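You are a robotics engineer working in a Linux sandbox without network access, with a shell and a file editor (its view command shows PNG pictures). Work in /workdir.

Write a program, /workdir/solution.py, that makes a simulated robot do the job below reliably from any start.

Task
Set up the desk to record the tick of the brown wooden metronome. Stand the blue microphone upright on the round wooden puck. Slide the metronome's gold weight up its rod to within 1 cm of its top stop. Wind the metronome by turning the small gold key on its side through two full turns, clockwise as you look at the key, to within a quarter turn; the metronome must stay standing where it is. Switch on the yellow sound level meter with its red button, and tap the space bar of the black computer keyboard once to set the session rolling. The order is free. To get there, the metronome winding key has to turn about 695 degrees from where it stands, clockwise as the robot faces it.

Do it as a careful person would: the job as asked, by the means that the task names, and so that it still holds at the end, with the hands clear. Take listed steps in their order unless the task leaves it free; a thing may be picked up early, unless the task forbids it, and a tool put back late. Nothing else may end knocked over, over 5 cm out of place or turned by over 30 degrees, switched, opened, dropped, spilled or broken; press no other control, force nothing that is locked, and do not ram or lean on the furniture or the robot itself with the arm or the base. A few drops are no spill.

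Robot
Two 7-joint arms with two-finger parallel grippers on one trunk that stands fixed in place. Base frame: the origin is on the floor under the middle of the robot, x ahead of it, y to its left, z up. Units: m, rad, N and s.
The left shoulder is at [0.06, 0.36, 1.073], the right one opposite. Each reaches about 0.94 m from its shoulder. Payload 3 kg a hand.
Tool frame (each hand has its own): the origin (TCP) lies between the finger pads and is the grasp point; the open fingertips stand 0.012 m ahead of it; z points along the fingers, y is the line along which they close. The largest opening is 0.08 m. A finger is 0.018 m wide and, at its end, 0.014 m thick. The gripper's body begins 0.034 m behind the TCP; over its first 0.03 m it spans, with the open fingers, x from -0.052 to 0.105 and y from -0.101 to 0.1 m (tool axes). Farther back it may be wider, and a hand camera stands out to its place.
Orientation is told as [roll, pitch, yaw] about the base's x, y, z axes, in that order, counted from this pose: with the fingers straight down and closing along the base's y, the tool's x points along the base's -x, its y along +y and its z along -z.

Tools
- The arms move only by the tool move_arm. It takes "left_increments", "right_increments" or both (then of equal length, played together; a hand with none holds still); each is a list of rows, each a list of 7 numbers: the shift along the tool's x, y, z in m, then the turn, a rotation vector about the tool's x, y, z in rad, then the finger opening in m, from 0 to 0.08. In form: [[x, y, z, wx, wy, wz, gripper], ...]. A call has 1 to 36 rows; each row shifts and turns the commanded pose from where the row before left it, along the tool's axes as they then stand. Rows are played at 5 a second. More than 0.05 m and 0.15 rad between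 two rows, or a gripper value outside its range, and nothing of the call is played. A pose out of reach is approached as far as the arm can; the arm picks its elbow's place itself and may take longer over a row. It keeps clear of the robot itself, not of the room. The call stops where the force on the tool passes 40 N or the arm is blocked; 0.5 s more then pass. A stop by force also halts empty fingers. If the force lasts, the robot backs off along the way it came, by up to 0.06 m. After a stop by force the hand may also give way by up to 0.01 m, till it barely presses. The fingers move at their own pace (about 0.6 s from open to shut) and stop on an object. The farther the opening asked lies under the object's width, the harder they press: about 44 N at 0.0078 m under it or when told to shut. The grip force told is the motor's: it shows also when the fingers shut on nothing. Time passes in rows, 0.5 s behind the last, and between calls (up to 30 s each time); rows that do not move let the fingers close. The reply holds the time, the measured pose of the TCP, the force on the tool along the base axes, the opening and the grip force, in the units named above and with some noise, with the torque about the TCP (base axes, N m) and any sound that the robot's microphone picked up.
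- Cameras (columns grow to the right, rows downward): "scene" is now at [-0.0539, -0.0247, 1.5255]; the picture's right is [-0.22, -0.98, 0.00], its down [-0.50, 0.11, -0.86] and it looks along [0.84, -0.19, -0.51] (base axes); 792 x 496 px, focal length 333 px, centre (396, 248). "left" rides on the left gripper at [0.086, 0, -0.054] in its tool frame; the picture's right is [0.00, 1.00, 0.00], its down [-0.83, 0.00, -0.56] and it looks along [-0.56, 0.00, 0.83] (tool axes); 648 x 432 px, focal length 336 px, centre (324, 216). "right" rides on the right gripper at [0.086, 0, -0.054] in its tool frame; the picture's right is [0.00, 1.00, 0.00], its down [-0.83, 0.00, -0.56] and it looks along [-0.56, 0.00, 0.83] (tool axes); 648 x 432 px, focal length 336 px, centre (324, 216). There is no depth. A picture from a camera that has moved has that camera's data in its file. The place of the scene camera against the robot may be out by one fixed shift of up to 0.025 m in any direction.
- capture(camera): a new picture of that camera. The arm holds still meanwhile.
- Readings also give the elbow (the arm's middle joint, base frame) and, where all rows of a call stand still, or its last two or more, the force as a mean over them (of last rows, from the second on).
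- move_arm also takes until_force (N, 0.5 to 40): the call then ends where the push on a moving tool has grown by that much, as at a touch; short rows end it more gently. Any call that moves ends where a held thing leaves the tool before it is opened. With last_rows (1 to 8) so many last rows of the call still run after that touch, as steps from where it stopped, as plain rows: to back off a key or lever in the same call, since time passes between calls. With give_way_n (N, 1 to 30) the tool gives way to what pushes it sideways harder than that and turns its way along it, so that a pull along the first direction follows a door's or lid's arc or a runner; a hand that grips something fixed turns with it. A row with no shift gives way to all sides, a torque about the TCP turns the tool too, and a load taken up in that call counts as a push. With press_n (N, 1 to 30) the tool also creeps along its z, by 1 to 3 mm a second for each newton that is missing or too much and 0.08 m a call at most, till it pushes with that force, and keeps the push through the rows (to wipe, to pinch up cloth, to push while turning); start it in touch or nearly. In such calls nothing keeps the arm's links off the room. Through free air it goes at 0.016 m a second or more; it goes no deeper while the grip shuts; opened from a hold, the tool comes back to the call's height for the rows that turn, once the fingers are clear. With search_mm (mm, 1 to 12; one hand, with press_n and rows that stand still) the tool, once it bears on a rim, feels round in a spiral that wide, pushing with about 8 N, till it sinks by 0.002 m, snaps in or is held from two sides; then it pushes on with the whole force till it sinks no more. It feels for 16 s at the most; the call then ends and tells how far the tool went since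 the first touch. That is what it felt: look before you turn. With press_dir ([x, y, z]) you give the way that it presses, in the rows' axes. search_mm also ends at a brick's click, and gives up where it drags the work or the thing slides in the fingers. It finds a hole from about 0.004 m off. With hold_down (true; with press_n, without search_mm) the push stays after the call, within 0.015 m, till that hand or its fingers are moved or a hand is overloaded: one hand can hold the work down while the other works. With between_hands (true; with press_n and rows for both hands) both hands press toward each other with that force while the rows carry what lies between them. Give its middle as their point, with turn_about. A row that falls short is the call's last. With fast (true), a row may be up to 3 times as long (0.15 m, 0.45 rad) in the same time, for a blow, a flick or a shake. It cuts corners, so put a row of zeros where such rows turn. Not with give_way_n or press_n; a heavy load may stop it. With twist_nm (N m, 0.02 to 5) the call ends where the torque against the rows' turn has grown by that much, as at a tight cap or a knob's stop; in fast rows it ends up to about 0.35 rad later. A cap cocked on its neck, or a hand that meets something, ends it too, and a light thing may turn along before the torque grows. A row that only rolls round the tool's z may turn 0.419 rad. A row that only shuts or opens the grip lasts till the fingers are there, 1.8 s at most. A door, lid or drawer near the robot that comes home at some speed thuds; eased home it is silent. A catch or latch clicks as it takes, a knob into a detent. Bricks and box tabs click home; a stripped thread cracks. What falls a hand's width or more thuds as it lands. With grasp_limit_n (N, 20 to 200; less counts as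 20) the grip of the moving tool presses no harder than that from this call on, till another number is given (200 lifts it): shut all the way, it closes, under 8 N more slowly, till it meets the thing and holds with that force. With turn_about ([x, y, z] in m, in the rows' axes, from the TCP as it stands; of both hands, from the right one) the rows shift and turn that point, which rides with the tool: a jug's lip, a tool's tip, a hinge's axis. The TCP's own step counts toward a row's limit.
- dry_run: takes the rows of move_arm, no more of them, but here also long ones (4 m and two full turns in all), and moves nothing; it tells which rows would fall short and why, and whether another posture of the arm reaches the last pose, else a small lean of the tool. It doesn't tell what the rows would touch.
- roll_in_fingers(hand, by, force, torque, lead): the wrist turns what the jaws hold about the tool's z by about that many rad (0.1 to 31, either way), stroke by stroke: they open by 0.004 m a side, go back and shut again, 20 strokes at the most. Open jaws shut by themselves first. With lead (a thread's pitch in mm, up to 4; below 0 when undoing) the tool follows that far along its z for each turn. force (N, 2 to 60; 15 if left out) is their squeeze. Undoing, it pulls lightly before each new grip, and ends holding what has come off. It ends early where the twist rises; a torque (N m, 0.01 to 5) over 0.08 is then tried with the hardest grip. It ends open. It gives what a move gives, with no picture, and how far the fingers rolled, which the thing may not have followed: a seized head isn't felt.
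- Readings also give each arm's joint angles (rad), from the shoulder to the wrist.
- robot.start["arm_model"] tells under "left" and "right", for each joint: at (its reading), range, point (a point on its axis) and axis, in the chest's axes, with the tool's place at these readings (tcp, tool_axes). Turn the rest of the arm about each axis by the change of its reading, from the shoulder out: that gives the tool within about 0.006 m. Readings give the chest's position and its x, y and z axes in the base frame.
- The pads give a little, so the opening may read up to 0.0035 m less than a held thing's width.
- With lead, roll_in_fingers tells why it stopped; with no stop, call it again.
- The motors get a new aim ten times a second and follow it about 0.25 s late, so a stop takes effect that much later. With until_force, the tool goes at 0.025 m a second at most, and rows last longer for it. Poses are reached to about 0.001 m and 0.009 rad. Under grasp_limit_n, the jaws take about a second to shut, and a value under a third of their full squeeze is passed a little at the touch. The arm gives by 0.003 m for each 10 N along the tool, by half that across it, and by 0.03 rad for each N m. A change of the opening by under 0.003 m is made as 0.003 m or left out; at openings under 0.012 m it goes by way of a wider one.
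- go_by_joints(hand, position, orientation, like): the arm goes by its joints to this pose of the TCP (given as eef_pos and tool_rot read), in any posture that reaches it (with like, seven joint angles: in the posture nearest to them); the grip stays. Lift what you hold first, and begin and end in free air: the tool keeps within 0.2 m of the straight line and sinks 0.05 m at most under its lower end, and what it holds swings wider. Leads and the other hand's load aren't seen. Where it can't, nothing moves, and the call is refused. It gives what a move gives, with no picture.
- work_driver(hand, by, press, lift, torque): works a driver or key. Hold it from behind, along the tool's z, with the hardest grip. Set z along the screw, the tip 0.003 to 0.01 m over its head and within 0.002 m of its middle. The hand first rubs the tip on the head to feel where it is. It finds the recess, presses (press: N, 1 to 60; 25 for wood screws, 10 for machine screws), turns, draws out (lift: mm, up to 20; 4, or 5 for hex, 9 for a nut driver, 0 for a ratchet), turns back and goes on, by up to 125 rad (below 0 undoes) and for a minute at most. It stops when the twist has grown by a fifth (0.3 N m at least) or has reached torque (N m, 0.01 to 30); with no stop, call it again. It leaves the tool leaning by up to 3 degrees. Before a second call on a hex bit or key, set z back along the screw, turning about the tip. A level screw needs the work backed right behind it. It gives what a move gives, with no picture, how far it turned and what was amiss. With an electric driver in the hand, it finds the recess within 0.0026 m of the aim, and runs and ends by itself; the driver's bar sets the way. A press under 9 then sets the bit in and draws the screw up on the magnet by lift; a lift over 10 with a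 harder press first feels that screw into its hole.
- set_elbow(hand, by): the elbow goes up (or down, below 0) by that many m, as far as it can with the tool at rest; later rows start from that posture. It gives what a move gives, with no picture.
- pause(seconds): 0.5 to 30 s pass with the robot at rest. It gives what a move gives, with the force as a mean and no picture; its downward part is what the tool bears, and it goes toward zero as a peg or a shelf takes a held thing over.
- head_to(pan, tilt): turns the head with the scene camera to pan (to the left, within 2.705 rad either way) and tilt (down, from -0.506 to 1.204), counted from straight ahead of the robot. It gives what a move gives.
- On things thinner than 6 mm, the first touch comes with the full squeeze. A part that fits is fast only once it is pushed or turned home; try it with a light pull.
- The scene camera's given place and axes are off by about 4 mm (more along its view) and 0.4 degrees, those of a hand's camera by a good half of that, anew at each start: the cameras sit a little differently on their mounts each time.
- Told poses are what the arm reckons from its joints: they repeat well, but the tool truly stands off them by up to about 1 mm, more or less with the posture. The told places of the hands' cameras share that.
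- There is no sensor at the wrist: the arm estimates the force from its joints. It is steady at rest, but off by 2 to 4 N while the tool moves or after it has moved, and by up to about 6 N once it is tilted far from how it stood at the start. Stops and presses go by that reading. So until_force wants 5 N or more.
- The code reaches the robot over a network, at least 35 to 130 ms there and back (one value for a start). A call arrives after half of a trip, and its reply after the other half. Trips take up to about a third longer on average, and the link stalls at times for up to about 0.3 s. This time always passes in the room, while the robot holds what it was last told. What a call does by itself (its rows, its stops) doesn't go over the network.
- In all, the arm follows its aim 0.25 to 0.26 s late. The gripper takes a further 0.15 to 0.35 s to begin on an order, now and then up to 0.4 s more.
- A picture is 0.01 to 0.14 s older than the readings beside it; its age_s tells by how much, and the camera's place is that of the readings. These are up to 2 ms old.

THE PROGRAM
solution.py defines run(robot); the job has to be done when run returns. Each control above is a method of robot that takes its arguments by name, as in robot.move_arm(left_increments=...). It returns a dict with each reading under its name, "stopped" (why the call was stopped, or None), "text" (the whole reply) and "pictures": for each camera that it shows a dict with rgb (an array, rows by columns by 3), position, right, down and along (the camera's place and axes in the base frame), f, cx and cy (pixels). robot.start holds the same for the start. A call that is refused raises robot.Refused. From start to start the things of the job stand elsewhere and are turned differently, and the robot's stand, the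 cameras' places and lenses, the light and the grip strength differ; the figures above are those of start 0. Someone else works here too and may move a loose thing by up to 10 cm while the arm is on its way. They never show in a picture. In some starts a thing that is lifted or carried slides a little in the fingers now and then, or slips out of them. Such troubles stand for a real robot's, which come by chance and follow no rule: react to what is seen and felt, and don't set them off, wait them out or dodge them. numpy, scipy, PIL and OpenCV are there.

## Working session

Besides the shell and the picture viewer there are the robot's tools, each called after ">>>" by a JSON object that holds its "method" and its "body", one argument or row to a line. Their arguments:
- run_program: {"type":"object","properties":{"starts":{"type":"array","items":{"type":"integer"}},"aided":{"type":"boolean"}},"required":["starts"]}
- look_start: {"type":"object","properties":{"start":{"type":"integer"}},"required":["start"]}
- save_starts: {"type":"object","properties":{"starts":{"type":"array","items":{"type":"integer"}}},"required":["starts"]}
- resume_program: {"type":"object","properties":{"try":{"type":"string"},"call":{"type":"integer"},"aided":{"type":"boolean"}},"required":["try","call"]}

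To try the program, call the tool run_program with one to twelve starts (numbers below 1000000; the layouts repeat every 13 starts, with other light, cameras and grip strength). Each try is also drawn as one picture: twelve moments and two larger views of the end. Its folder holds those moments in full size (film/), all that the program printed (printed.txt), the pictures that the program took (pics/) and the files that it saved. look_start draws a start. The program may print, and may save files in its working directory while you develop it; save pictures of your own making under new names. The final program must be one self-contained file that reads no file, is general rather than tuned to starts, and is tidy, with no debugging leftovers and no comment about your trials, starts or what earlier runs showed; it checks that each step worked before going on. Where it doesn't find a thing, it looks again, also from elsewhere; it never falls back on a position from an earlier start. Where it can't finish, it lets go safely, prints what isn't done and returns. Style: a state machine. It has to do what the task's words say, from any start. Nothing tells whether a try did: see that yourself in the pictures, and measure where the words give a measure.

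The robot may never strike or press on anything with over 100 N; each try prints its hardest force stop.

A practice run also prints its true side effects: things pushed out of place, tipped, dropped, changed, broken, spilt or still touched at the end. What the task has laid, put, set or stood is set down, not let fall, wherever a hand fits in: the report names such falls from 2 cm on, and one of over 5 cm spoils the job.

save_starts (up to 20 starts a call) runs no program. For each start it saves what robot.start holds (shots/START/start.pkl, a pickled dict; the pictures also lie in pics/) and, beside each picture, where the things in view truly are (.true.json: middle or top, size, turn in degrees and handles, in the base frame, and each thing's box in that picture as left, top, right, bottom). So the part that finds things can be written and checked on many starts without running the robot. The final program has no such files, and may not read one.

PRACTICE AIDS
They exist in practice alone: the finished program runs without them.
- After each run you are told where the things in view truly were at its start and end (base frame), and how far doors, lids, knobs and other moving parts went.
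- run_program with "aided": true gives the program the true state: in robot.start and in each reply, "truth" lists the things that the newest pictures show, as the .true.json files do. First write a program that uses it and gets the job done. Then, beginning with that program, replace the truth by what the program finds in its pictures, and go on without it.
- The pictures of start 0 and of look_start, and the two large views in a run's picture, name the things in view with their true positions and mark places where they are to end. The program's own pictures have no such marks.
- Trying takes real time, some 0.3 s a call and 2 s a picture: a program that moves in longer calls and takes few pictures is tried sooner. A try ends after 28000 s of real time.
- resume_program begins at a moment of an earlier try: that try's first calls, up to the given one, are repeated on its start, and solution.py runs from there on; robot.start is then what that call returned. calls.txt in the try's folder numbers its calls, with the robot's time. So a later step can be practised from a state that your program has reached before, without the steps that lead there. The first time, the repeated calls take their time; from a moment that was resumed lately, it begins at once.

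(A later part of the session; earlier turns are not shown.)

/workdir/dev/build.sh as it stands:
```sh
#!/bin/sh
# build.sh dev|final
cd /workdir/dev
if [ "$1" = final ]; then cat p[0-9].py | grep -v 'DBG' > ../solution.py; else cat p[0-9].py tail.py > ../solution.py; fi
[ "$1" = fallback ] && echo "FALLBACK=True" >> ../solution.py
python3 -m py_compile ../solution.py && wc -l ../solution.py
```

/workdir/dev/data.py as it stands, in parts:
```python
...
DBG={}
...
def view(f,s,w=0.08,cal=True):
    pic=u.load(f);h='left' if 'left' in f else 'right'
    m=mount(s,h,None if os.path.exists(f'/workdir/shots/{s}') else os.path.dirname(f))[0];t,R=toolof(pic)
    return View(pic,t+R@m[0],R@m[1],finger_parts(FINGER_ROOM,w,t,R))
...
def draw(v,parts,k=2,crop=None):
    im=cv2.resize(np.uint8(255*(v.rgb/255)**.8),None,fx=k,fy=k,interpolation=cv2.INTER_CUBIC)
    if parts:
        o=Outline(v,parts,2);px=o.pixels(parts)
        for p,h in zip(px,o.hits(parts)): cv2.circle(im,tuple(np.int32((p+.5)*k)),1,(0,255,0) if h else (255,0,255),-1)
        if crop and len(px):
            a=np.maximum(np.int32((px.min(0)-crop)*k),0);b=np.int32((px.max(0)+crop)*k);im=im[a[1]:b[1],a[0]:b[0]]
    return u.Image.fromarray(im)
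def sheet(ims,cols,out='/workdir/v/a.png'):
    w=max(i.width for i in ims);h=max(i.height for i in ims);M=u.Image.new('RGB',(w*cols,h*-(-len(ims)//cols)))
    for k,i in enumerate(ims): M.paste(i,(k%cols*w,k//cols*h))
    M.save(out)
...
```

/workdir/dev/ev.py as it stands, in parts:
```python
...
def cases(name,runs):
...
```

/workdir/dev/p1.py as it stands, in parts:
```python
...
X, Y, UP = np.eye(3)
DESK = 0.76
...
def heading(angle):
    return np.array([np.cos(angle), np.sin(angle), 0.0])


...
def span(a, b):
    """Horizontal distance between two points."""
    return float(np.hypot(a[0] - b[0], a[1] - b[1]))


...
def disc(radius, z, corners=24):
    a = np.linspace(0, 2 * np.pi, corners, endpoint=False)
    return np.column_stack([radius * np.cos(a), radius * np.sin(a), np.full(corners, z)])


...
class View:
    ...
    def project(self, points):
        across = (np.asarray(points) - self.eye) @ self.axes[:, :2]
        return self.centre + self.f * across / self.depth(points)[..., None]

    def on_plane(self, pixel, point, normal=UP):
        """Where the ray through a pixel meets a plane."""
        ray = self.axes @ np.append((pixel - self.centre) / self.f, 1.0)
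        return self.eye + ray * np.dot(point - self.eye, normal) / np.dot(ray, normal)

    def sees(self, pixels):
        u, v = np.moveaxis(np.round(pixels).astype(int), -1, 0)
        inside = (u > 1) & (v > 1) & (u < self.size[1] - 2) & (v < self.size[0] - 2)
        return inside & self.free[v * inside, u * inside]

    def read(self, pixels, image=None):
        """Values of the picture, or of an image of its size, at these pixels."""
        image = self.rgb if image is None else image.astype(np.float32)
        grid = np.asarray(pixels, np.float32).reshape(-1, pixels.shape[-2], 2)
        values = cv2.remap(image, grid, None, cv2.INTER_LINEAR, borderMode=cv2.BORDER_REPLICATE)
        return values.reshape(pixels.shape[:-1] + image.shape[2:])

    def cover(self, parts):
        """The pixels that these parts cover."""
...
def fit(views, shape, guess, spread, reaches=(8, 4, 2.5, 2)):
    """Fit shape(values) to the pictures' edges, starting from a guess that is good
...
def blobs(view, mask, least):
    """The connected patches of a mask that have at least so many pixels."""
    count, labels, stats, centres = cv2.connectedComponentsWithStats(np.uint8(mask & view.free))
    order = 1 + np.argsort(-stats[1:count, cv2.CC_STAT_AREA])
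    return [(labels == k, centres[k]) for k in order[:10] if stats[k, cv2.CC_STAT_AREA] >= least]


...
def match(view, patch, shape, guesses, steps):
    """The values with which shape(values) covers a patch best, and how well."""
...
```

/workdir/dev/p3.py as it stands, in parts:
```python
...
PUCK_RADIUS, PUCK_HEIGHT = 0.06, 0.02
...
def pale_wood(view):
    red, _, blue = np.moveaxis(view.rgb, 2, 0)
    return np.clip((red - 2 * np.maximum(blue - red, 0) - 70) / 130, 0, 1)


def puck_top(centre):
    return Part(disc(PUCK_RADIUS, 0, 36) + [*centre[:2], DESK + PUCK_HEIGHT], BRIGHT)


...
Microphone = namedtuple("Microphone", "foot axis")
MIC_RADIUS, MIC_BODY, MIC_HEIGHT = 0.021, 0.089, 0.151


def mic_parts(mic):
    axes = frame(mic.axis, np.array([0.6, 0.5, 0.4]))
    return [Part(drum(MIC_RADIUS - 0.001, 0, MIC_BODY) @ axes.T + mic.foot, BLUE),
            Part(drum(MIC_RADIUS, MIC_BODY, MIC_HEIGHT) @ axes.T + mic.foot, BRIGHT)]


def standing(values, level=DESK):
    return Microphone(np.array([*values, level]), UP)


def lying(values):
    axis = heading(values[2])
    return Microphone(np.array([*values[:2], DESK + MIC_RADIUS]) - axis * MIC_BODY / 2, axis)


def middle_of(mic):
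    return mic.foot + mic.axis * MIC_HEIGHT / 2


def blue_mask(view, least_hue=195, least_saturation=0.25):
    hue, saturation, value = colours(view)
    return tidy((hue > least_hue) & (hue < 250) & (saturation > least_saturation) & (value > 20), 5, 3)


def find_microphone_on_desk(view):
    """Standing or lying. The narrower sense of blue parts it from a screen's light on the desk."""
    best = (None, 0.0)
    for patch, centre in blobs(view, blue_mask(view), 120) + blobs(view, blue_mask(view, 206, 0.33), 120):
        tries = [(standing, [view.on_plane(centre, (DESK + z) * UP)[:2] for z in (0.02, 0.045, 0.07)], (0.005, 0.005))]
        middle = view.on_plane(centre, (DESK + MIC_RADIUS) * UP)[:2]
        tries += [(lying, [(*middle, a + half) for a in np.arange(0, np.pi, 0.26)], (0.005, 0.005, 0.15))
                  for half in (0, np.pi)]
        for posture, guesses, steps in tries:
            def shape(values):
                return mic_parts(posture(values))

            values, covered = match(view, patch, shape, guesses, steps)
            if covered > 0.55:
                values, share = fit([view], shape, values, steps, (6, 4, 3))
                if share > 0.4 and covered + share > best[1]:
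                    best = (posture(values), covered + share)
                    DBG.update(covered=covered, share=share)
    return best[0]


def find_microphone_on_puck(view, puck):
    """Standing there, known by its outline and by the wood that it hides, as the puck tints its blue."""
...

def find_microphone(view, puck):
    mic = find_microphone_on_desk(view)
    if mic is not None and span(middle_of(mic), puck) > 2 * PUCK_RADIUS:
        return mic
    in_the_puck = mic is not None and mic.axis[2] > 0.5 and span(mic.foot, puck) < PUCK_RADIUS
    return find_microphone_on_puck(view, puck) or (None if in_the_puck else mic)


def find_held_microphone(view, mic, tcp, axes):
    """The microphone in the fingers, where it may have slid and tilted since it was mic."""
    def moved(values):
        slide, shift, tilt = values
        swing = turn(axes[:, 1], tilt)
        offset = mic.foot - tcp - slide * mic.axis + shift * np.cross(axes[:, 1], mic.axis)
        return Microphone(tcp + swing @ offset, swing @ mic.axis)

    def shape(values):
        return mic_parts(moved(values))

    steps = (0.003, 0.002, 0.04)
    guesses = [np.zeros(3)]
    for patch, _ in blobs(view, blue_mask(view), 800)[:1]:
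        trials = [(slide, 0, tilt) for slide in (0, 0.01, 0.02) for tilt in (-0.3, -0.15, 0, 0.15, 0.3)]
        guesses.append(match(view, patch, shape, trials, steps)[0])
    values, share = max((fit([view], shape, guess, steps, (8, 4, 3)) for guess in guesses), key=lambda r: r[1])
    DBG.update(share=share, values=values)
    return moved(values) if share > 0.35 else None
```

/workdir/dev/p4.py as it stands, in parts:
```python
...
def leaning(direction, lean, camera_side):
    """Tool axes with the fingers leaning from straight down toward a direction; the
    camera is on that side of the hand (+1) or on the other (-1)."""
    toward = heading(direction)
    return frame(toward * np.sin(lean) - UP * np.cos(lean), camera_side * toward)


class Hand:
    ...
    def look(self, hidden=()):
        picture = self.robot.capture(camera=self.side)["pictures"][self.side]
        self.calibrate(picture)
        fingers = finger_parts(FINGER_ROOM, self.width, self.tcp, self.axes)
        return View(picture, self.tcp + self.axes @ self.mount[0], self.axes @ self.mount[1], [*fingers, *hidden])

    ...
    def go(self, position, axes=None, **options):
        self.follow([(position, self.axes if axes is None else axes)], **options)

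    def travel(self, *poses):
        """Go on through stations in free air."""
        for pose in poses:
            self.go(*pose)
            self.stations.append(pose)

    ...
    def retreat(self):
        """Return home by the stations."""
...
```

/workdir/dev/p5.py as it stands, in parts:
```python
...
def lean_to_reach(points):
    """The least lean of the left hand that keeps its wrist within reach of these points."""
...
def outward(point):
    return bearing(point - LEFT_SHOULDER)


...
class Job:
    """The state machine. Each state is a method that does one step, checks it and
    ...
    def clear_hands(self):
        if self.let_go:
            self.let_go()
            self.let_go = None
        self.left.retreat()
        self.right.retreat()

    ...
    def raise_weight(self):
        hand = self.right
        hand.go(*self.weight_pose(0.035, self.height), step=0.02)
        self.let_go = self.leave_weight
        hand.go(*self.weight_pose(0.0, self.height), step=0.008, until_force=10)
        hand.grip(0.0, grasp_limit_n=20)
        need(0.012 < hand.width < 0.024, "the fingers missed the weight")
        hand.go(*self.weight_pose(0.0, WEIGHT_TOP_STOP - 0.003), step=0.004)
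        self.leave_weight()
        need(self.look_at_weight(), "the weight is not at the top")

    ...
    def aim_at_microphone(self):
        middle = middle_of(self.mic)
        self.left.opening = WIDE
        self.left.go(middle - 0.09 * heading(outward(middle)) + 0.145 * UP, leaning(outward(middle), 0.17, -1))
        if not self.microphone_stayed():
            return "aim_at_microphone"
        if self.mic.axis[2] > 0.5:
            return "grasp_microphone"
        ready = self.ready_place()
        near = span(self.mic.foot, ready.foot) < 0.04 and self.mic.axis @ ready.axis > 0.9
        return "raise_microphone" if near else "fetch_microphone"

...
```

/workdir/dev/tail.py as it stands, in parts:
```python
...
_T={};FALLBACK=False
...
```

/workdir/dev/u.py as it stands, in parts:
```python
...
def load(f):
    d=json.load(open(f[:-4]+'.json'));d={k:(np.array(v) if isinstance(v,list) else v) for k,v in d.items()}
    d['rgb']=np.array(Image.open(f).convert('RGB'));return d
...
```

>>> {"method": "run_program", "body": {
  "starts": [1,2,5],
  "aided": true
}}

```text
start 1: the program ran to its end; ended at 227 s after 126 calls; force stops 0; side effects: none; picture: runs/010_start1/film.png
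truly, at the start (base frame, m): ribbon microphone middle [0.896, 0.307, 0.835], turned 137.0 degrees; record rest puck middle [0.898, 0.084, 0.77], turned 72.0 degrees; metronome weight middle [0.75, -0.23, 0.902], slid to 0.04 (shut 0.0, open 0.075); metronome winding key middle [0.679, -0.28, 0.79], turned to 25.0 degrees (shut 0.0, open 360.0); level meter power button middle [0.882, -0.09, 0.791], slid to -0.0 (shut 0.0, open 0.003); space bar middle [0.688, 0.18, 0.784], slid to -0.0 (shut 0.0, open 0.004); alt key middle [0.689, 0.25, 0.784], slid to -0.0 (shut 0.0, open 0.004); metronome rod middle [0.75, -0.23, 0.877], turned to 0.0 degrees (shut 0.0, open 22.0); system key middle [0.689, 0.274, 0.784], slid to -0.0 (shut 0.0, open 0.004); v key middle [0.707, 0.201, 0.784], slid to -0.0 (shut 0.0, open 0.004); c key middle [0.707, 0.22, 0.784], slid to -0.0 (shut 0.0, open 0.004); b key middle [0.706, 0.182, 0.784], slid to -0.0 (shut 0.0, open 0.004); x key middle [0.707, 0.238, 0.784], slid to -0.0 (shut 0.0, open 0.004); n key middle [0.706, 0.164, 0.784], slid to -0.0 (shut 0.0, open 0.004); z key middle [0.707, 0.257, 0.784], slid to -0.0 (shut 0.0, open 0.004); control key middle [0.689, 0.297, 0.784], slid to -0.0 (shut 0.0, open 0.004)
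truly, at the end (base frame, m): ribbon microphone middle [0.897, 0.085, 0.856], turned 123.0 degrees; record rest puck middle [0.898, 0.084, 0.77], turned 72.0 degrees; metronome weight middle [0.746, -0.225, 0.931], slid to 0.0697 (shut 0.0, open 0.075); metronome winding key middle [0.678, -0.279, 0.79], turned to 728.8 degrees (shut 0.0, open 360.0); level meter power button middle [0.882, -0.09, 0.791], slid to -0.0 (shut 0.0, open 0.003); space bar middle [0.688, 0.18, 0.784], slid to -0.0 (shut 0.0, open 0.004); metronome rod middle [0.746, -0.226, 0.877], turned to -0.0 degrees (shut 0.0, open 22.0); control key middle [0.689, 0.297, 0.784], slid to -0.0 (shut 0.0, open 0.004); system key middle [0.689, 0.274, 0.784], slid to -0.0 (shut 0.0, open 0.004); alt key middle [0.689, 0.25, 0.784], slid to -0.0 (shut 0.0, open 0.004); shift key middle [0.708, 0.288, 0.784], slid to -0.0 (shut 0.0, open 0.004); z key middle [0.707, 0.257, 0.784], slid to -0.0 (shut 0.0, open 0.004); x key middle [0.707, 0.238, 0.784], slid to -0.0 (shut 0.0, open 0.004); caps key middle [0.727, 0.292, 0.784], slid to -0.0 (shut 0.0, open 0.004); metronome middle [0.748, -0.265, 0.86], turned -177.0 degrees; a key middle [0.726, 0.266, 0.784], slid to -0.0 (shut 0.0, open 0.004)
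truly, parts that move: metronome weight slides from 0 (shut) to 75 (open) mm: 40 at the start, 39.9 to 70 on the way, 69.7 at the end; metronome winding key turns from 0 (shut) to 360 (open) degrees: 25 at the start, 25 to 728.8 on the way, 728.8 at the end; level meter power button slides from 0 (shut) to 3 (open) mm: -0 at the start, -0 to -0 on the way, -0 at the end; space bar slides from 0 (shut) to 4 (open) mm: -0 at the start, -0 to -0 on the way, -0 at the end; alt key slides from 0 (shut) to 4 (open) mm: -0 at the start, -0 to -0 on the way, -0 at the end; metronome rod turns from 0 (shut) to 22 (open) degrees: 0 at the start, -0.1 to 0.6 on the way, -0 at the end; system key slides from 0 (shut) to 4 (open) mm: -0 at the start, -0 to -0 on the way, -0 at the end; v key slides from 0 (shut) to 4 (open) mm: -0 at the start, -0 to -0 on the way, -0 at the end
The desk is set up.

start 2: the program ran to its end; ended at 274 s after 146 calls; force stops 2, the hardest at 45 N; side effects: none; picture: runs/010_start2/film.png
truly, at the start (base frame, m): ribbon microphone middle [0.74, 0.408, 0.835], turned 83.0 degrees; record rest puck middle [0.87, 0.08, 0.77], turned -90.0 degrees; metronome weight middle [0.75, -0.23, 0.902], slid to 0.04 (shut 0.0, open 0.075); metronome winding key middle [0.679, -0.28, 0.79], turned to 25.0 degrees (shut 0.0, open 360.0); level meter power button middle [0.882, -0.09, 0.791], slid to -0.0 (shut 0.0, open 0.003); space bar middle [0.688, 0.18, 0.784], slid to -0.0 (shut 0.0, open 0.004); v key middle [0.707, 0.201, 0.784], slid to -0.0 (shut 0.0, open 0.004); b key middle [0.706, 0.183, 0.784], slid to -0.0 (shut 0.0, open 0.004); alt key middle [0.689, 0.251, 0.784], slid to -0.0 (shut 0.0, open 0.004);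 c key middle [0.707, 0.22, 0.784], slid to -0.0 (shut 0.0, open 0.004); n key middle [0.706, 0.164, 0.784], slid to -0.0 (shut 0.0, open 0.004); x key middle [0.707, 0.239, 0.784], slid to -0.0 (shut 0.0, open 0.004); m key middle [0.706, 0.145, 0.784], slid to -0.0 (shut 0.0, open 0.004); g key middle [0.725, 0.192, 0.784], slid to -0.0 (shut 0.0, open 0.004); f key middle [0.725, 0.21, 0.784], slid to -0.0 (shut 0.0, open 0.004); h key middle [0.725, 0.173, 0.784], slid to -0.0 (shut 0.0, open 0.004)
truly, at the end (base frame, m): ribbon microphone middle [0.87, 0.08, 0.855], turned 61.0 degrees; record rest puck middle [0.87, 0.08, 0.77], turned -90.0 degrees; metronome weight middle [0.747, -0.228, 0.931], slid to 0.0694 (shut 0.0, open 0.075); metronome winding key middle [0.679, -0.282, 0.79], turned to 730.3 degrees (shut 0.0, open 360.0); level meter power button middle [0.882, -0.09, 0.791], slid to -0.0 (shut 0.0, open 0.003); space bar middle [0.688, 0.18, 0.784], slid to -0.0 (shut 0.0, open 0.004); metronome rod middle [0.747, -0.229, 0.877], turned to -0.1 degrees (shut 0.0, open 22.0); control key middle [0.689, 0.297, 0.784], slid to -0.0 (shut 0.0, open 0.004); system key middle [0.689, 0.274, 0.784], slid to -0.0 (shut 0.0, open 0.004); alt key middle [0.689, 0.251, 0.784], slid to -0.0 (shut 0.0, open 0.004); shift key middle [0.708, 0.288, 0.784], slid to -0.0 (shut 0.0, open 0.004); z key middle [0.707, 0.257, 0.784], slid to -0.0 (shut 0.0, open 0.004); x key middle [0.707, 0.239, 0.784], slid to -0.0 (shut 0.0, open 0.004); caps key middle [0.727, 0.292, 0.784], slid to -0.0 (shut 0.0, open 0.004); metronome middle [0.749, -0.267, 0.86], turned -177.0 degrees; a key middle [0.726, 0.266, 0.784], slid to -0.0 (shut 0.0, open 0.004)
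truly, parts that move: metronome weight slides from 0 (shut) to 75 (open) mm: 40 at the start, 39.9 to 69.7 on the way, 69.4 at the end; metronome winding key turns from 0 (shut) to 360 (open) degrees: 25 at the start, 25 to 730.3 on the way, 730.3 at the end; level meter power button slides from 0 (shut) to 3 (open) mm: -0 at the start, -0 to -0 on the way, -0 at the end; space bar slides from 0 (shut) to 4 (open) mm: -0 at the start, -0 to -0 on the way, -0 at the end; v key slides from 0 (shut) to 4 (open) mm: -0 at the start, -0 to -0 on the way, -0 at the end; b key slides from 0 (shut) to 4 (open) mm: -0 at the start, -0 to -0 on the way, -0 at the end; alt key slides from 0 (shut) to 4 (open) mm: -0 at the start, -0 to -0 on the way, -0 at the end; c key slides from 0 (shut) to 4 (open) mm: -0 at the start, -0 to -0 on the way, -0 at the end
Setback in standing the microphone on the puck: the left hand was stopped in row 4 (left hand): the force on the tool passed its limit at 41 N (the readings are from after the stop); the commanded pose is now the measured one
Setback in standing the microphone on the puck: the left hand does not reach [0.752 0.639 0.98 ]
Setback in standing the microphone on the puck: the left hand was stopped in row 13 (left hand): the force on the tool passed its limit at 45 N (the readings are from after the stop); the commanded pose is now the measured one
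The desk is set up.

start 5: the program ran to its end; ended at 293 s after 160 calls; force stops 7, the hardest at 80 N; side effects: none; picture: runs/010_start5/film.png
truly, at the start (base frame, m): ribbon microphone middle [0.771, 0.17, 0.835], turned -4.0 degrees; record rest puck middle [0.783, 0.032, 0.77], turned 92.0 degrees; metronome weight middle [0.65, -0.23, 0.902], slid to 0.04 (shut 0.0, open 0.075); metronome winding key middle [0.579, -0.28, 0.79], turned to 25.0 degrees (shut 0.0, open 360.0); level meter power button middle [0.782, -0.09, 0.791], slid to -0.0 (shut 0.0, open 0.003); space bar middle [0.588, 0.18, 0.784], slid to -0.0 (shut 0.0, open 0.004); metronome rod middle [0.65, -0.23, 0.877], turned to 0.0 degrees (shut 0.0, open 22.0); k key middle [0.624, 0.135, 0.784], slid to -0.0 (shut 0.0, open 0.004); i key middle [0.643, 0.14, 0.784], slid to -0.0 (shut 0.0, open 0.004); j key middle [0.625, 0.154, 0.784], slid to -0.0 (shut 0.0, open 0.004); o key middle [0.643, 0.121, 0.784], slid to -0.0 (shut 0.0, open 0.004); l key middle [0.624, 0.117, 0.784], slid to -0.0 (shut 0.0, open 0.004); u key middle [0.643, 0.159, 0.784], slid to -0.0 (shut 0.0, open 0.004); m key middle [0.606, 0.145, 0.784], slid to -0.0 (shut 0.0, open 0.004); comma key middle [0.606, 0.126, 0.784], slid to -0.0 (shut 0.0, open 0.004); nine key middle [0.662, 0.13, 0.784], slid to -0.0 (shut 0.0, open 0.004)
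truly, at the end (base frame, m): ribbon microphone middle [0.785, 0.032, 0.855], turned -13.0 degrees; record rest puck middle [0.783, 0.032, 0.77], turned 92.0 degrees; metronome weight middle [0.648, -0.225, 0.933], slid to 0.0713 (shut 0.0, open 0.075); metronome winding key middle [0.579, -0.279, 0.79], turned to 728.3 degrees (shut 0.0, open 360.0); level meter power button middle [0.782, -0.09, 0.791], slid to -0.0 (shut 0.0, open 0.003); space bar middle [0.588, 0.18, 0.784], slid to -0.0 (shut 0.0, open 0.004); metronome rod middle [0.648, -0.226, 0.877], turned to -0.0 degrees (shut 0.0, open 22.0); metronome middle [0.65, -0.265, 0.86], turned -177.0 degrees; control key middle [0.589, 0.297, 0.784], slid to -0.0 (shut 0.0, open 0.004); system key middle [0.589, 0.274, 0.784], slid to -0.0 (shut 0.0, open 0.004); shift key middle [0.608, 0.288, 0.784], slid to -0.0 (shut 0.0, open 0.004); alt key middle [0.589, 0.25, 0.784], slid to -0.0 (shut 0.0, open 0.004); caps key middle [0.627, 0.292, 0.784], slid to -0.0 (shut 0.0, open 0.004); z key middle [0.607, 0.257, 0.784], slid to -0.0 (shut 0.0, open 0.004); a key middle [0.626, 0.266, 0.784], slid to -0.0 (shut 0.0, open 0.004); tab key middle [0.645, 0.294, 0.784], slid to -0.0 (shut 0.0, open 0.004)
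truly, parts that move: metronome weight slides from 0 (shut) to 75 (open) mm: 40 at the start, 39.9 to 71.5 on the way, 71.3 at the end; metronome winding key turns from 0 (shut) to 360 (open) degrees: 25 at the start, 23.7 to 728.3 on the way, 728.3 at the end; level meter power button slides from 0 (shut) to 3 (open) mm: -0 at the start, -0 to -0 on the way, -0 at the end; space bar slides from 0 (shut) to 4 (open) mm: -0 at the start, -0 to -0 on the way, -0 at the end; metronome rod turns from 0 (shut) to 22 (open) degrees: 0 at the start, -0.2 to 0.3 on the way, -0 at the end; k key slides from 0 (shut) to 4 (open) mm: -0 at the start, -0 to -0 on the way, -0 at the end; i key slides from 0 (shut) to 4 (open) mm: -0 at the start, -0 to -0 on the way, -0 at the end; j key slides from 0 (shut) to 4 (open) mm: -0 at the start, -0 to -0 on the way, -0 at the end
Setback in standing the microphone on the puck: the left hand was stopped in row 12 (left hand): the force on the tool passed its limit at 75 N (the readings are from after the stop); the commanded pose is now the measured one
Setback in standing the microphone on the puck: the left hand was stopped in row 11 (left hand): the force on the tool passed its limit at 80 N (the readings are from after the stop); the commanded pose is now the measured one
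Setback in standing the microphone on the puck: the left hand was stopped in row 12 (left hand): the force on the tool passed its limit at 62 N (the readings are from after the stop); the commanded pose is now the measured one
Setback in standing the microphone on the puck: the left hand was stopped in row 11 (left hand): the force on the tool passed its limit at 60 N (the readings are from after the stop); the commanded pose is now the measured one
Setback in standing the microphone on the puck: the left hand was stopped in row 12 (left hand): the force on the tool passed its limit at 61 N (the readings are from after the stop); the commanded pose is now the measured one
Setback in standing the microphone on the puck: the left hand was stopped in row 12 (left hand): the force on the tool passed its limit at 60 N (the readings are from after the stop); the commanded pose is now the measured one
Setback in standing the microphone on the puck: the left hand was stopped in row 12 (left hand): the force on the tool passed its limit at 80 N (the readings are from after the stop); the commanded pose is now the measured one
Not done: standing the microphone on the puck
```

```bash
cd /workdir/dev; grep -A12 -m1 "STATE approach_microphone" ../runs/010_start2/log.txt | cut -c1-200; grep -A16 -m1 "STATE set_microphone" ../runs/010_start5/log.txt | tail -9 | cut -c1-200; cat > t19.py <<'E'
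from data import *
import ev
ims=[]
for run in ('010_start2','010_start5','009_start32'):
  for d,r,T,v,a,res in ev.cases('confirm_microphone' if '009' in run else 'find_microphone',['/workdir/runs/'+run]):
    m=find_microphone_on_desk(v)
    if m and m.foot[1]>0.5: ims.append(draw(v,mic_parts(m),1));print(r['file'],m,DBG);break
ims.append(u.Image.open('/workdir/runs/010_start5/pics/000_scene.png').crop((0,64,648,496)))
sheet(ims,2)
E
python3 t19.py
```

```text
STATE approach_microphone wound 705.3
 t 174.3 left [0.6, 0.2194, 1.1301] [0.0, 0.0, 0.0] F [-1.5, 1.1, 0.8] w 0.0801 q [0.17, -0.0, 0.09, 1.92, 0.0, 1.23, 0.26]  []
  LOOK 18 left 0.99 [('microphone', [0.74, 0.408, 0.835], 0), (' rest puck', [0.87, 0.08, 0.77], 0), ('space bar', [0.688, 0.18, 0.784], -0.0)]
   FIND find_keyboard [ 0.6874  0.18    0.79   -0.0162] {'score': 0.778, 'change': [1.437, -0.629]} 1.2
   ERR find_keyboard [-0.6  0.   0.  -0.2] 
  LOOK 19 left 0.99 [('microphone', [0.74, 0.408, 0.835], 0), (' rest puck', [0.87, 0.08, 0.77], 0), ('space bar', [0.688, 0.18, 0.784], -0.0)]
   FIND find_puck [0.8692 0.0801 0.78  ] {'score': 0.941, 'share': 1.0} 0.0
   ERR find_puck [-0.8  0.1  0. ] 
  LOOK 20 left 0.99 [('microphone', [0.74, 0.408, 0.835], 0), (' rest puck', [0.87, 0.08, 0.77], 0), ('space bar', [0.688, 0.18, 0.784], -0.0)]
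   FIND find_microphone Microphone(foot=array([0.7396, 0.4074, 0.76  ]), axis=array([0., 0., 1.])) {'covered': 0.931, 'share': 0.894} 0.6
   ERR find_microphone [-0.4 -0.6  0.5  0.   0.   0. ] 
STATE aim_at_microphone wound 705.3
 t 178.8 left [0.6498, 0.4015, 0.9802] [0.003, -0.168, 0.068] F [0.1, 1.6, -0.5] w 0.0801 q [-0.0, 0.16, -0.06, 2.16, 0.01, 0.65, -0.01]  []
 t 208.8 left [0.6001, 0.2198, 1.1298] [0.002, 0.001, -0.003] F [0.6, -0.5, -1.0] w 0.0799 q [0.21, -0.0, 0.04, 1.92, -0.0, 1.23, 0.25]  []
  LOOK 29 left 0.82 [('microphone', [0.785, 0.032, 0.855], 0), (' rest puck', [0.783, 0.032, 0.77], 0), ('space bar', [0.588, 0.18, 0.784], -0.0)]
   FIND find_keyboard [ 0.5882  0.18    0.79   -0.0154] {'score': 0.774, 'change': [0.165, -0.461]} 1.2
   ERR find_keyboard [0.2 0.  0.  0.6] 
  LOOK 30 left 0.82 [('microphone', [0.785, 0.032, 0.855], 0), (' rest puck', [0.783, 0.032, 0.77], 0), ('space bar', [0.588, 0.18, 0.784], -0.0)]
   FIND find_puck [0.7823 0.0324 0.78  ] {'score': 0.711, 'share': 0.901} 0.0
   ERR find_puck [-0.7  0.4  0. ] 
  LOOK 31 left 0.82 [('microphone', [0.785, 0.032, 0.855], 0), (' rest puck', [0.783, 0.032, 0.77], 0), ('space bar', [0.588, 0.18, 0.784], -0.0)]
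   FIND find_microphone Microphone(foot=array([0.8003, 0.6725, 0.76  ]), axis=array([0., 0., 1.])) {'covered': 0.792, 'share': 0.545} 0.3
/workdir/runs/010_start2/pics/141_left.png Microphone(foot=array([0.8345, 0.6706, 0.76  ]), axis=array([0., 0., 1.])) {'covered': np.float64(0.5967250571210967), 'share': 0.4090909090909091}
/workdir/runs/010_start5/pics/138_left.png Microphone(foot=array([0.8003, 0.6725, 0.76  ]), axis=array([0., 0., 1.])) {'covered': np.float64(0.7924242424242425), 'share': 0.5454545454545454}
/workdir/runs/009_start32/pics/144_left.png Microphone(foot=array([0.7998, 0.6726, 0.76  ]), axis=array([0., 0., 1.])) {'covered': np.float64(0.6683512318382817), 'share': 0.6363636363636364}
```

View /workdir/v/a.png

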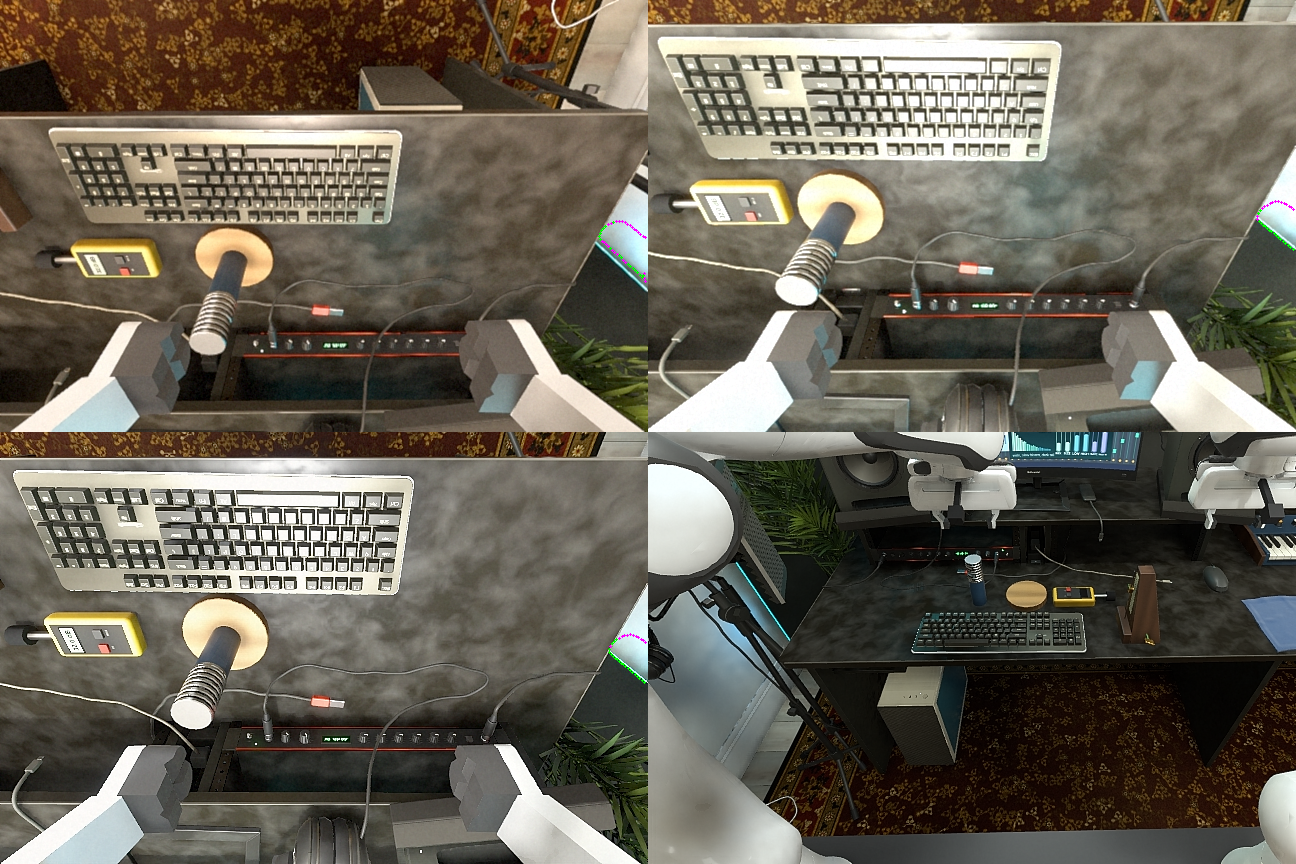

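```bash
cd /workdir/dev; python3 - <<'E'
s=open('p3.py').read()
old=s[s.index('def find_microphone(view, puck)'):s.index('def find_held_microphone')]
new='''def find_microphone(view, puck):
    return find_microphone_on_puck(view, puck) or find_microphone_on_desk(view, puck)


'''
s=s.replace(old,new)
s=s.replace('''def find_microphone_on_desk(view):
    """Standing or lying. The narrower sense of blue parts it from a screen's light on the desk."""
''','''def plausible(view, mic, puck):
    """Whether a microphone is on the left hand's part of the desk, clear of the puck, with its head in view."""
    head = mic.foot + mic.axis * (MIC_BODY + 0.01)
    return (all(low < v < high for v, (low, high) in zip(middle_of(mic), MIC_RANGE))
            and (mic.axis[2] < 0.5 or span(mic.foot, puck) > PUCK_RADIUS) and view.sees(view.project(head)))


def find_microphone_on_desk(view, puck):
    """Standing or lying. The narrower sense of blue parts it from a screen's light on the desk."""
''')
s=s.replace("if share > 0.4 and covered + share > best[1]:\n                    best = (posture","if share > 0.4 and covered + share > best[1] and plausible(view, posture(values), puck):\n                    best = (posture")
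s=s.replace("MIC_RADIUS, MIC_BODY, MIC_HEIGHT = 0.021, 0.089, 0.151\n","MIC_RADIUS, MIC_BODY, MIC_HEIGHT = 0.021, 0.089, 0.151\nMIC_RANGE = ((0.52, 1.0), (-0.15, 0.55))\n")
open('p3.py','w').write(s)
s=open('p5.py').read()
s=s.replace('''        self.left.go(middle - 0.09 * heading(outward(middle)) + 0.145 * UP, leaning(outward(middle), 0.17, -1))
''','''        self.left.go(middle - 0.09 * heading(outward(middle)) + 0.145 * UP, leaning(outward(middle), 0.17, -1),
                     step=0.02)
''')
open('p5.py','w').write(s)
s=open('p4.py').read()
s=s.replace("self.go(*pose)\n","self.go(*pose, step=0.025)\n")
open('p4.py','w').write(s)
E
cat > t18.py <<'E'
from data import *
import ev,time,sys
for name in ('find_microphone','confirm_microphone'):
  for d,r,T,v,a,res in ev.cases(name,sorted(x for p in sys.argv[1:] for x in glob.glob('/workdir/runs/'+p))):
    puck=np.array(T['record rest puck']['centre'])+[0,0,.01];DBG.clear();t0=time.time();m=find_microphone(v,puck)
    e=m and ((middle_of(m)-T['ribbon microphone']['centre'])*1e3).round(1)
    if m is None or np.abs(e).max()>4 or DBG.get('onshare',0)>0.35: print(d[14:],r['file'][-12:-9],r['state'][:10],e,m and m.axis[2],{k:round(float(x),2) for k,x in DBG.items()},round(time.time()-t0,1))
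E
python3 t18.py '00[89]*' > /tmp/a.txt & python3 t18.py '010*'; wait; cat /tmp/a.txt; grep -h "BAD" ../runs/010*/log.txt | sort | uniq -c | head; grep -A22 -m1 "STATE approach_weight" ../runs/010_start1/log.txt | cut -c1-180
```

```text
010_start1 111 approach_m [-2.4 -2.1  0.5] 1.0 {'onshare': 0.47, 'hiding': -0.07, 'covered': 0.96, 'share': 0.95} 0.9
010_start1 113 aim_at_mic [-0.6 -1.4  0.5] 1.0 {'onshare': 0.43, 'hiding': -0.05, 'covered': 0.96, 'share': 0.79} 0.7
010_start1 142 approach_m [-3.  -0.3 -0.5] 1.0 {'onshare': 0.96, 'hiding': 0.13} 0.2
010_start2 112 approach_m [-0.4 -0.6  0.5] 1.0 {'onshare': 0.46, 'hiding': -0.06, 'covered': 0.93, 'share': 0.89} 0.9
010_start2 114 aim_at_mic [-0.7 -0.6  0.5] 1.0 {'onshare': 0.55, 'hiding': -0.06, 'covered': 0.94, 'share': 0.79} 0.9
010_start2 141 approach_m [-0.6 -0.9  0.5] 1.0 {'onshare': 0.9, 'hiding': 0.12} 0.1
010_start2 150 approach_m [ 0.2 -0.6  0.5] 1.0 {'onshare': 0.86, 'hiding': 0.12} 0.1
010_start2 159 approach_m [ 0.4 -1.   0.5] 1.0 {'onshare': 0.87, 'hiding': 0.12} 0.1
010_start2 166 approach_m [-0.5 -0.8  0.5] 1.0 {'onshare': 0.88, 'hiding': 0.12} 0.1
010_start5 111 approach_m [-0.6 -0.8  0.5] 1.0 {'onshare': 0.45, 'hiding': -0.05, 'covered': 0.92, 'share': 0.9} 0.7
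010_start5 113 aim_at_mic [-1.9 -0.1  0.5] 1.0 {'onshare': 0.36, 'hiding': -0.06, 'covered': 0.92, 'share': 0.83} 0.6
010_start5 138 approach_m [-1.3  0.8  0.5] 1.0 {'onshare': 0.92, 'hiding': 0.09} 0.1
010_start5 145 approach_m [-2.   0.5  0.5] 1.0 {'onshare': 0.92, 'hiding': 0.09} 0.1
010_start5 151 approach_m [-0.8 -0.   0.5] 1.0 {'onshare': 0.91, 'hiding': 0.1} 0.1
010_start5 158 approach_m [-2.1  0.2  0.5] 1.0 {'onshare': 0.92, 'hiding': 0.1} 0.1
010_start5 165 approach_m [-3.3  1.   0.5] 1.0 {'onshare': 0.93, 'hiding': 0.1} 0.1
010_start5 172 approach_m [-1.7  0.8  0.5] 1.0 {'onshare': 0.88, 'hiding': 0.1} 0.1
010_start5 179 approach_m [-1.2  0.   0.5] 1.0 {'onshare': 0.88, 'hiding': 0.1} 0.1
008_start0 118 approach_m [ 0.7 -0.9  0.5] 1.0 {'onshare': 0.41, 'hiding': -0.05, 'covered': 0.93, 'share': 0.84} 0.6
009_start1 132 approach_m [-1.8 -1.8  0.5] 1.0 {'onshare': 0.49, 'hiding': -0.04, 'covered': 0.96, 'share': 0.94} 0.6
009_start1 134 aim_at_mic None None {'onshare': 0.0, 'hiding': 0.0} 0.2
009_start1 150 approach_m [-1.4 -2.1  0.5] 1.0 {'onshare': 0.51, 'hiding': -0.05, 'covered': 0.95, 'share': 0.93} 0.6
009_start15 125 approach_m [-0.9  0.7  0.5] 1.0 {'onshare': 0.39, 'hiding': -0.06, 'covered': 0.92, 'share': 0.84} 0.8
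009_start15 132 grasp_micr [-4.2 -0.   0.5] 1.0 {'covered': 0.94, 'share': 0.62} 0.4
009_start24 117 approach_m [0.1 0.7 0.5] 1.0 {'onshare': 0.4, 'hiding': -0.08, 'covered': 0.94, 'share': 0.91} 0.7
009_start32 118 approach_m [1.1 0.1 0.5] 1.0 {'onshare': 0.37, 'hiding': -0.06, 'covered': 0.95, 'share': 0.91} 0.5
009_start7 117 approach_m [-0.5 -0.1  0.5] 1.0 {'onshare': 0.37, 'hiding': -0.05, 'covered': 0.94, 'share': 0.81} 0.5
009_start8 118 approach_m [ 1.3 -1.1  0.5] 1.0 {'onshare': 0.42, 'hiding': -0.05, 'covered': 0.95, 'share': 0.89} 0.5
009_start8 120 aim_at_mic [ 0.9 -0.2  0.5] 1.0 {'onshare': 0.41, 'hiding': -0.06, 'covered': 0.93, 'share': 0.81} 0.7
009_start8 122 aim_at_mic [-0.2  0.2  0.5] 1.0 {'onshare': 0.52, 'hiding': -0.04, 'covered': 0.95, 'share': 0.7} 0.6
008_start0 146 set_microp [ 0.9 -0.6  0.5] 1.0 {'onshare': 0.82, 'hiding': 0.12} 0.1
009_start1 175 set_microp [-2.6 -1.1 -0.5] 1.0 {'onshare': 0.91, 'hiding': 0.11} 0.1
009_start15 153 set_microp [0.4 0.8 0.5] 1.0 {'onshare': 0.85, 'hiding': 0.12} 0.1
009_start24 143 set_microp [-1.8  2.7  0.5] 1.0 {'onshare': 0.8, 'hiding': 0.12} 0.1
009_start32 144 set_microp [ 1.1 -0.2  0.5] 1.0 {'onshare': 0.87, 'hiding': 0.11} 0.1
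009_start7 143 set_microp [-0.4  1.2  0.5] 1.0 {'onshare': 0.87, 'hiding': 0.1} 0.1
009_start8 146 set_microp [ 0.5 -1.   0.5] 1.0 {'onshare': 0.84, 'hiding': 0.12} 0.1
      1    ERR find_key [   0.6    1.2   -0.4   -4.4 -237.1] BAD
      1    ERR find_microphone [ 12.5 636.7 -19.5   0.    0.    0. ] BAD
      1    ERR find_microphone [ 12.6 637.  -19.5   0.    0.    0. ] BAD
      1    ERR find_microphone [ 15.3 640.5 -19.5   0.    0.    0. ] BAD
      1    ERR find_microphone [ 17.  641.6 -19.5   0.    0.    0. ] BAD
      1    ERR find_microphone [ 31.9 665.  -19.5   0.    0.    0. ] BAD
      1    ERR find_microphone [ 33.5 666.7 -19.5   0.    0.    0. ] BAD
      1    ERR find_microphone [ 44.5 683.7 -19.5   0.    0.    0. ] BAD
      1    ERR find_microphone [-34.3 592.1 -19.5   0.    0.    0. ] BAD
      1    ERR find_microphone [-35.5 590.6 -19.5   0.    0.    0. ] BAD
STATE approach_weight wound 0.0
  LOOK 3 right 0.85 [('ome weight', [0.75, -0.23, 0.902], 0.04), ('inding key', [0.679, -0.28, 0.79], 25.0), ('wer button', [0.882, -0.09, 0.791], -0.0)]
   FIND find_metronome [ 0.7498 -0.2772  0.76    0.0082] {'covered': 0.913, 'share': 0.752, 'key': 0.386} 0.2
   ERR find_metronome [-0.2  2.8  0.   8.2] 
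 t 34.9 right [0.6945, -0.1103, 1.071] [0.0, 0.696, 2.014] F [-1.7, 0.3, -0.4] w 0.0345 q [0.28, 0.48, 0.35, 1.49, -0.86, 1.42, -1.17]  []
 t 36.9 right [0.7143, -0.1523, 0.9374] [0.007, 1.329, 2.018] F [-1.0, -1.7, 0.8] w 0.0345 q [0.5, 0.79, 0.13, 1.51, -1.36, 1.58, -0.82]  []
 t 38.0 right [0.7131, -0.1519, 0.9373] [0.007, 1.327, 2.026] F [-1.1, -1.6, 1.2] w 0.0345 q [0.5, 0.78, 0.13, 1.52, -1.36, 1.57, -0.82]  []
  LOOK 4 right 0.85 [('ome weight', [0.75, -0.23, 0.902], 0.04), ('inding key', [0.679, -0.28, 0.79], 25.0), ('wer button', [0.882, -0.09, 0.791], -0.0)]
   FIND find_weight (array([ 0.7497, -0.2794,  0.7596,  0.0048]), np.float64(-0.0028456447665792303), np.float64(0.1001469417919504)) {'covered': 0.914, 'share': 0.903} 0.1
   ERR find_weight [-0.3  0.6 -0.4  4.8 -2.8  1.1] 
STATE raise_weight wound 0.0
 t 39.9 right [0.7493, -0.1883, 0.9231] [-0.003, 1.115, 1.571] F [-1.1, -1.0, 0.3] w 0.0345 q [0.43, 1.1, 0.14, 0.9, -1.05, 1.82, -0.93]  []
 t 42.2 right [0.7487, -0.221, 0.9082] [-0.005, 1.115, 1.569] F [-1.0, -1.4, -2.0] w 0.0345 q [0.38, 1.03, 0.13, 1.05, -1.05, 1.74, -0.88]  []
 t 44.6 right [0.7486, -0.2209, 0.9081] [-0.002, 1.115, 1.573] F [-1.4, -1.1, -2.0] w 0.0191 q [0.38, 1.03, 0.13, 1.05, -1.05, 1.74, -0.89]  []
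 t 47.1 right [0.7499, -0.2206, 0.9381] [-0.007, 1.115, 1.568] F [-0.5, -0.9, -2.1] w 0.0191 q [0.38, 0.99, 0.13, 1.06, -1.05, 1.76, -0.92]  []
STATE leave_weight wound 0.0
 t 48.7 right [0.7498, -0.2206, 0.9381] [-0.007, 1.115, 1.568] F [-0.9, -0.7, -2.2] w 0.0341 q [0.38, 0.99, 0.13, 1.06, -1.05, 1.76, -0.92]  []
 t 50.2 right [0.7496, -0.1891, 0.9536] [-0.007, 1.115, 1.568] F [0.6, -0.9, -1.4] w 0.0341 q [0.44, 1.05, 0.12, 0.91, -1.04, 1.83, -0.96]  []
 t 52.0 right [0.7139, -0.1539, 0.9372] [0.01, 1.326, 2.026] F [-1.8, -0.9, -1.2] w 0.0341 q [0.52, 0.78, 0.1, 1.52, -1.34, 1.56, -0.82]  []
  LOOK 5 right 0.85 [('ome weight', [0.75, -0.229, 0.932], 0.07), ('inding key', [0.679, -0.28, 0.79], 25.0), ('wer button', [0.882, -0.09, 0.791], -0.0)]
   FIND find_weight (array([ 0.7497, -0.2794,  0.7597,  0.0067]), np.float64(-0.0023816246537185625), np.float64(0.1296747256783393)) {'covered': 0.934, 'share': 0.918} 0.1
   ERR find_weight [-0.3  0.6 -0.3  6.7 -2.4  0.7] 
STATE clear_hands wound 0.0
```

```bash
cd /workdir/dev; tail -25 ../runs/006_start9/calls.txt | cut -c1-160; tail -12 ../runs/006_start9/printed.txt | cut -c1-250; ls ../runs/006_start9/pics | tail -12
```

```text
6 8.8 s move_arm
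7 10.7 s move_arm
8 10.8 s capture
9 12.1 s move_arm
10 12.2 s capture
11 13.6 s move_arm
12 13.7 s capture
13 15.4 s move_arm
14 16.6 s move_arm
15 18.7 s move_arm
16 18.8 s capture
17 20.8 s move_arm
18 20.9 s capture
19 24.1 s move_arm
20 24.2 s capture
21 25.0 s move_arm
22 25.1 s capture
23 28.5 s move_arm
24 29.7 s move_arm
25 29.8 s capture
26 31.0 s move_arm
27 32.6 s move_arm
28 32.7 s capture
29 34.1 s move_arm
30 34.2 s capture
021_left.json
021_left.png
024_left.json
024_left.png
026_left.json
026_left.png
030_left.json
030_left.png
033_left.json
033_left.png
035_left.json
035_left.png
```

```bash
cd /workdir/dev; python3 - <<'E'
s=open('p3.py').read()
old=s[s.index('def find_microphone_on_desk'):s.index('def find_held_microphone')]
new='''def microphones_on_desk(view):
    """Matches, standing or lying, each with the share of its outline that fits. The
    narrower sense of blue parts the microphone from a screen's light on the desk."""
    for patch, centre in blobs(view, blue_mask(view), 120) + blobs(view, blue_mask(view, 206, 0.33), 120):
        feet = [view.on_plane(centre, (DESK + z) * UP)[:2] for z in (0.02, 0.045, 0.07)]
        middle = view.on_plane(centre, (DESK + MIC_RADIUS) * UP)[:2]
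        tries = [(standing, feet, (0.005, 0.005))]
        tries += [(lying, [(*middle, a + half) for a in np.arange(0, np.pi, 0.26)], (0.005, 0.005, 0.15))
                  for half in (0, np.pi)]
        for posture, guesses, steps in tries:
            def shape(values):
                return mic_parts(posture(values))

            values, covered = match(view, patch, shape, guesses, steps)
            if covered > 0.55:
                values, share = fit([view], shape, values, steps, (6, 4, 3))
                if share > 0.4:
                    yield posture(values), (covered + share) / 2


def microphones_on_puck(view, puck):
    """Matches standing there, known by their outline and the wood that they hide, as the puck tints the blue."""
    top, wood = view.cover([puck_top(puck)]) & view.free, pale_wood(view)
    if not top.any():
        return

    def shape(values):
        return [part._replace(tint=None) for part in mic_parts(standing(values, puck[2]))]

    def hiding(values):
        return np.sum(np.percentile(wood[top], 70) / 2 - wood[view.cover(shape(values)) & top]) / top.sum()

    guesses = np.vstack([np.zeros(3), disc(0.018, 0, 6), disc(0.038, 0, 12)])[:, :2] + puck[:2]
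    for guess in sorted(guesses, key=hiding)[-5:]:
        values, share = fit([view], shape, guess, (0.008, 0.008), (12, 8, 5, 3))
        if share > 0.6 and hiding(values) > 0.01:
            yield standing(values, puck[2]), share


def find_microphone(view, puck):
    def plausible(mic):
        in_range = all(low < v < high for v, (low, high) in zip(middle_of(mic), MIC_RANGE))
        borne = mic.axis[2] < 0.5 or (span(mic.foot, puck) < PUCK_RADIUS) == (mic.foot[2] > DESK)
        return in_range and borne and view.sees(view.project(mic.foot + mic.axis * (MIC_BODY + 0.01)))

    matches = [found for found in (*microphones_on_puck(view, puck), *microphones_on_desk(view)) if plausible(found[0])]
    DBG.update(scores=[m[1] for m in matches])
    return max(matches, key=lambda found: found[1])[0] if matches else None


'''
s=s.replace(old,new)
s=s[:s.index('def plausible(view, mic, puck)')]+s[s.index('def microphones_on_desk'):]
open('p3.py','w').write(s)
s=open('p5.py').read()
s=s.replace("WEIGHT_TOP_STOP - 0.003), step","WEIGHT_TOP_STOP - 0.002), step")
open('p5.py','w').write(s)
E
sed -i 's/ or DBG.get(.onshare.,0)>0.35//; s/{k:round(float(x),2) for k,x in DBG.items()}/{k:np.round(x,2) for k,x in DBG.items()}/' t18.py
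python3 t18.py '00[89]*' > /tmp/a.txt & python3 t18.py '010*'; wait; cat /tmp/a.txt
cat > topple.py <<'E'

Job.TASKS=Job.TASKS[3:4]
_jr=Job.run
def _topple(s):
    h=s.left;s.clear_hands();h.go(h.lookouts[0]);h.look()
    m=_T['ribbon microphone'];c=np.array(m['centre']);k=round(c[0]*1000)
    d=heading(np.radians(DIRS[k]))
    ax=leaning(outward(c),lean_to_reach([c+0.06*UP+0.05*d,c+0.06*UP-0.05*d]),-1);h.opening=0.0
    a=c-0.05*d+0.075*UP
    h.go(a+0.08*UP,ax);h.go(a,ax,step=0.02);h.go(a+0.085*d,ax,step=0.008);h.go(h.tcp+0.08*UP);h.retreat();s.robot.pause(seconds=3)
    _jr(s)
Job.run=_topple
E
for s in 0 1 2 3 4 5 6 7 8 9 10 11 12; do python3 - <<E
import json,glob
for f in glob.glob('/workdir/shots/$s/pics/*.true.json'):
    T={t['name']:t for t in json.load(open(f))['things']}
    if 'ribbon microphone' in T: print($s,T['ribbon microphone']['centre'][:2],end=' | ');break
E
done
```

```text
009_start1 134 aim_at_mic None None {'scores': array([], dtype=float64)} 0.2
009_start15 132 grasp_micr [-4.2 -0.   0.5] 1.0 {'scores': array([0.78, 0.78])} 0.4
0 [0.775, 0.314] | 1 [0.896, 0.307] | 2 [0.74, 0.408] | 3 [0.893, 0.325] | 4 [0.793, 0.218] | 5 [0.771, 0.17] | 6 [0.781, 0.218] | 7 [0.79, 0.388] | 8 [0.628, 0.367] | 9 [0.8, 0.211] | 10 [0.799, 0.213] | 11 [0.837, 0.349] | 12 [0.844, 0.287] | 
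```

```bash
cd /workdir/dev; ./build.sh dev; cat topple.py >> ../solution.py; echo "DIRS={775:60,790:170,793:95,740:10,837:-70}" >> ../solution.py
```

```text
1292 ../solution.py
```

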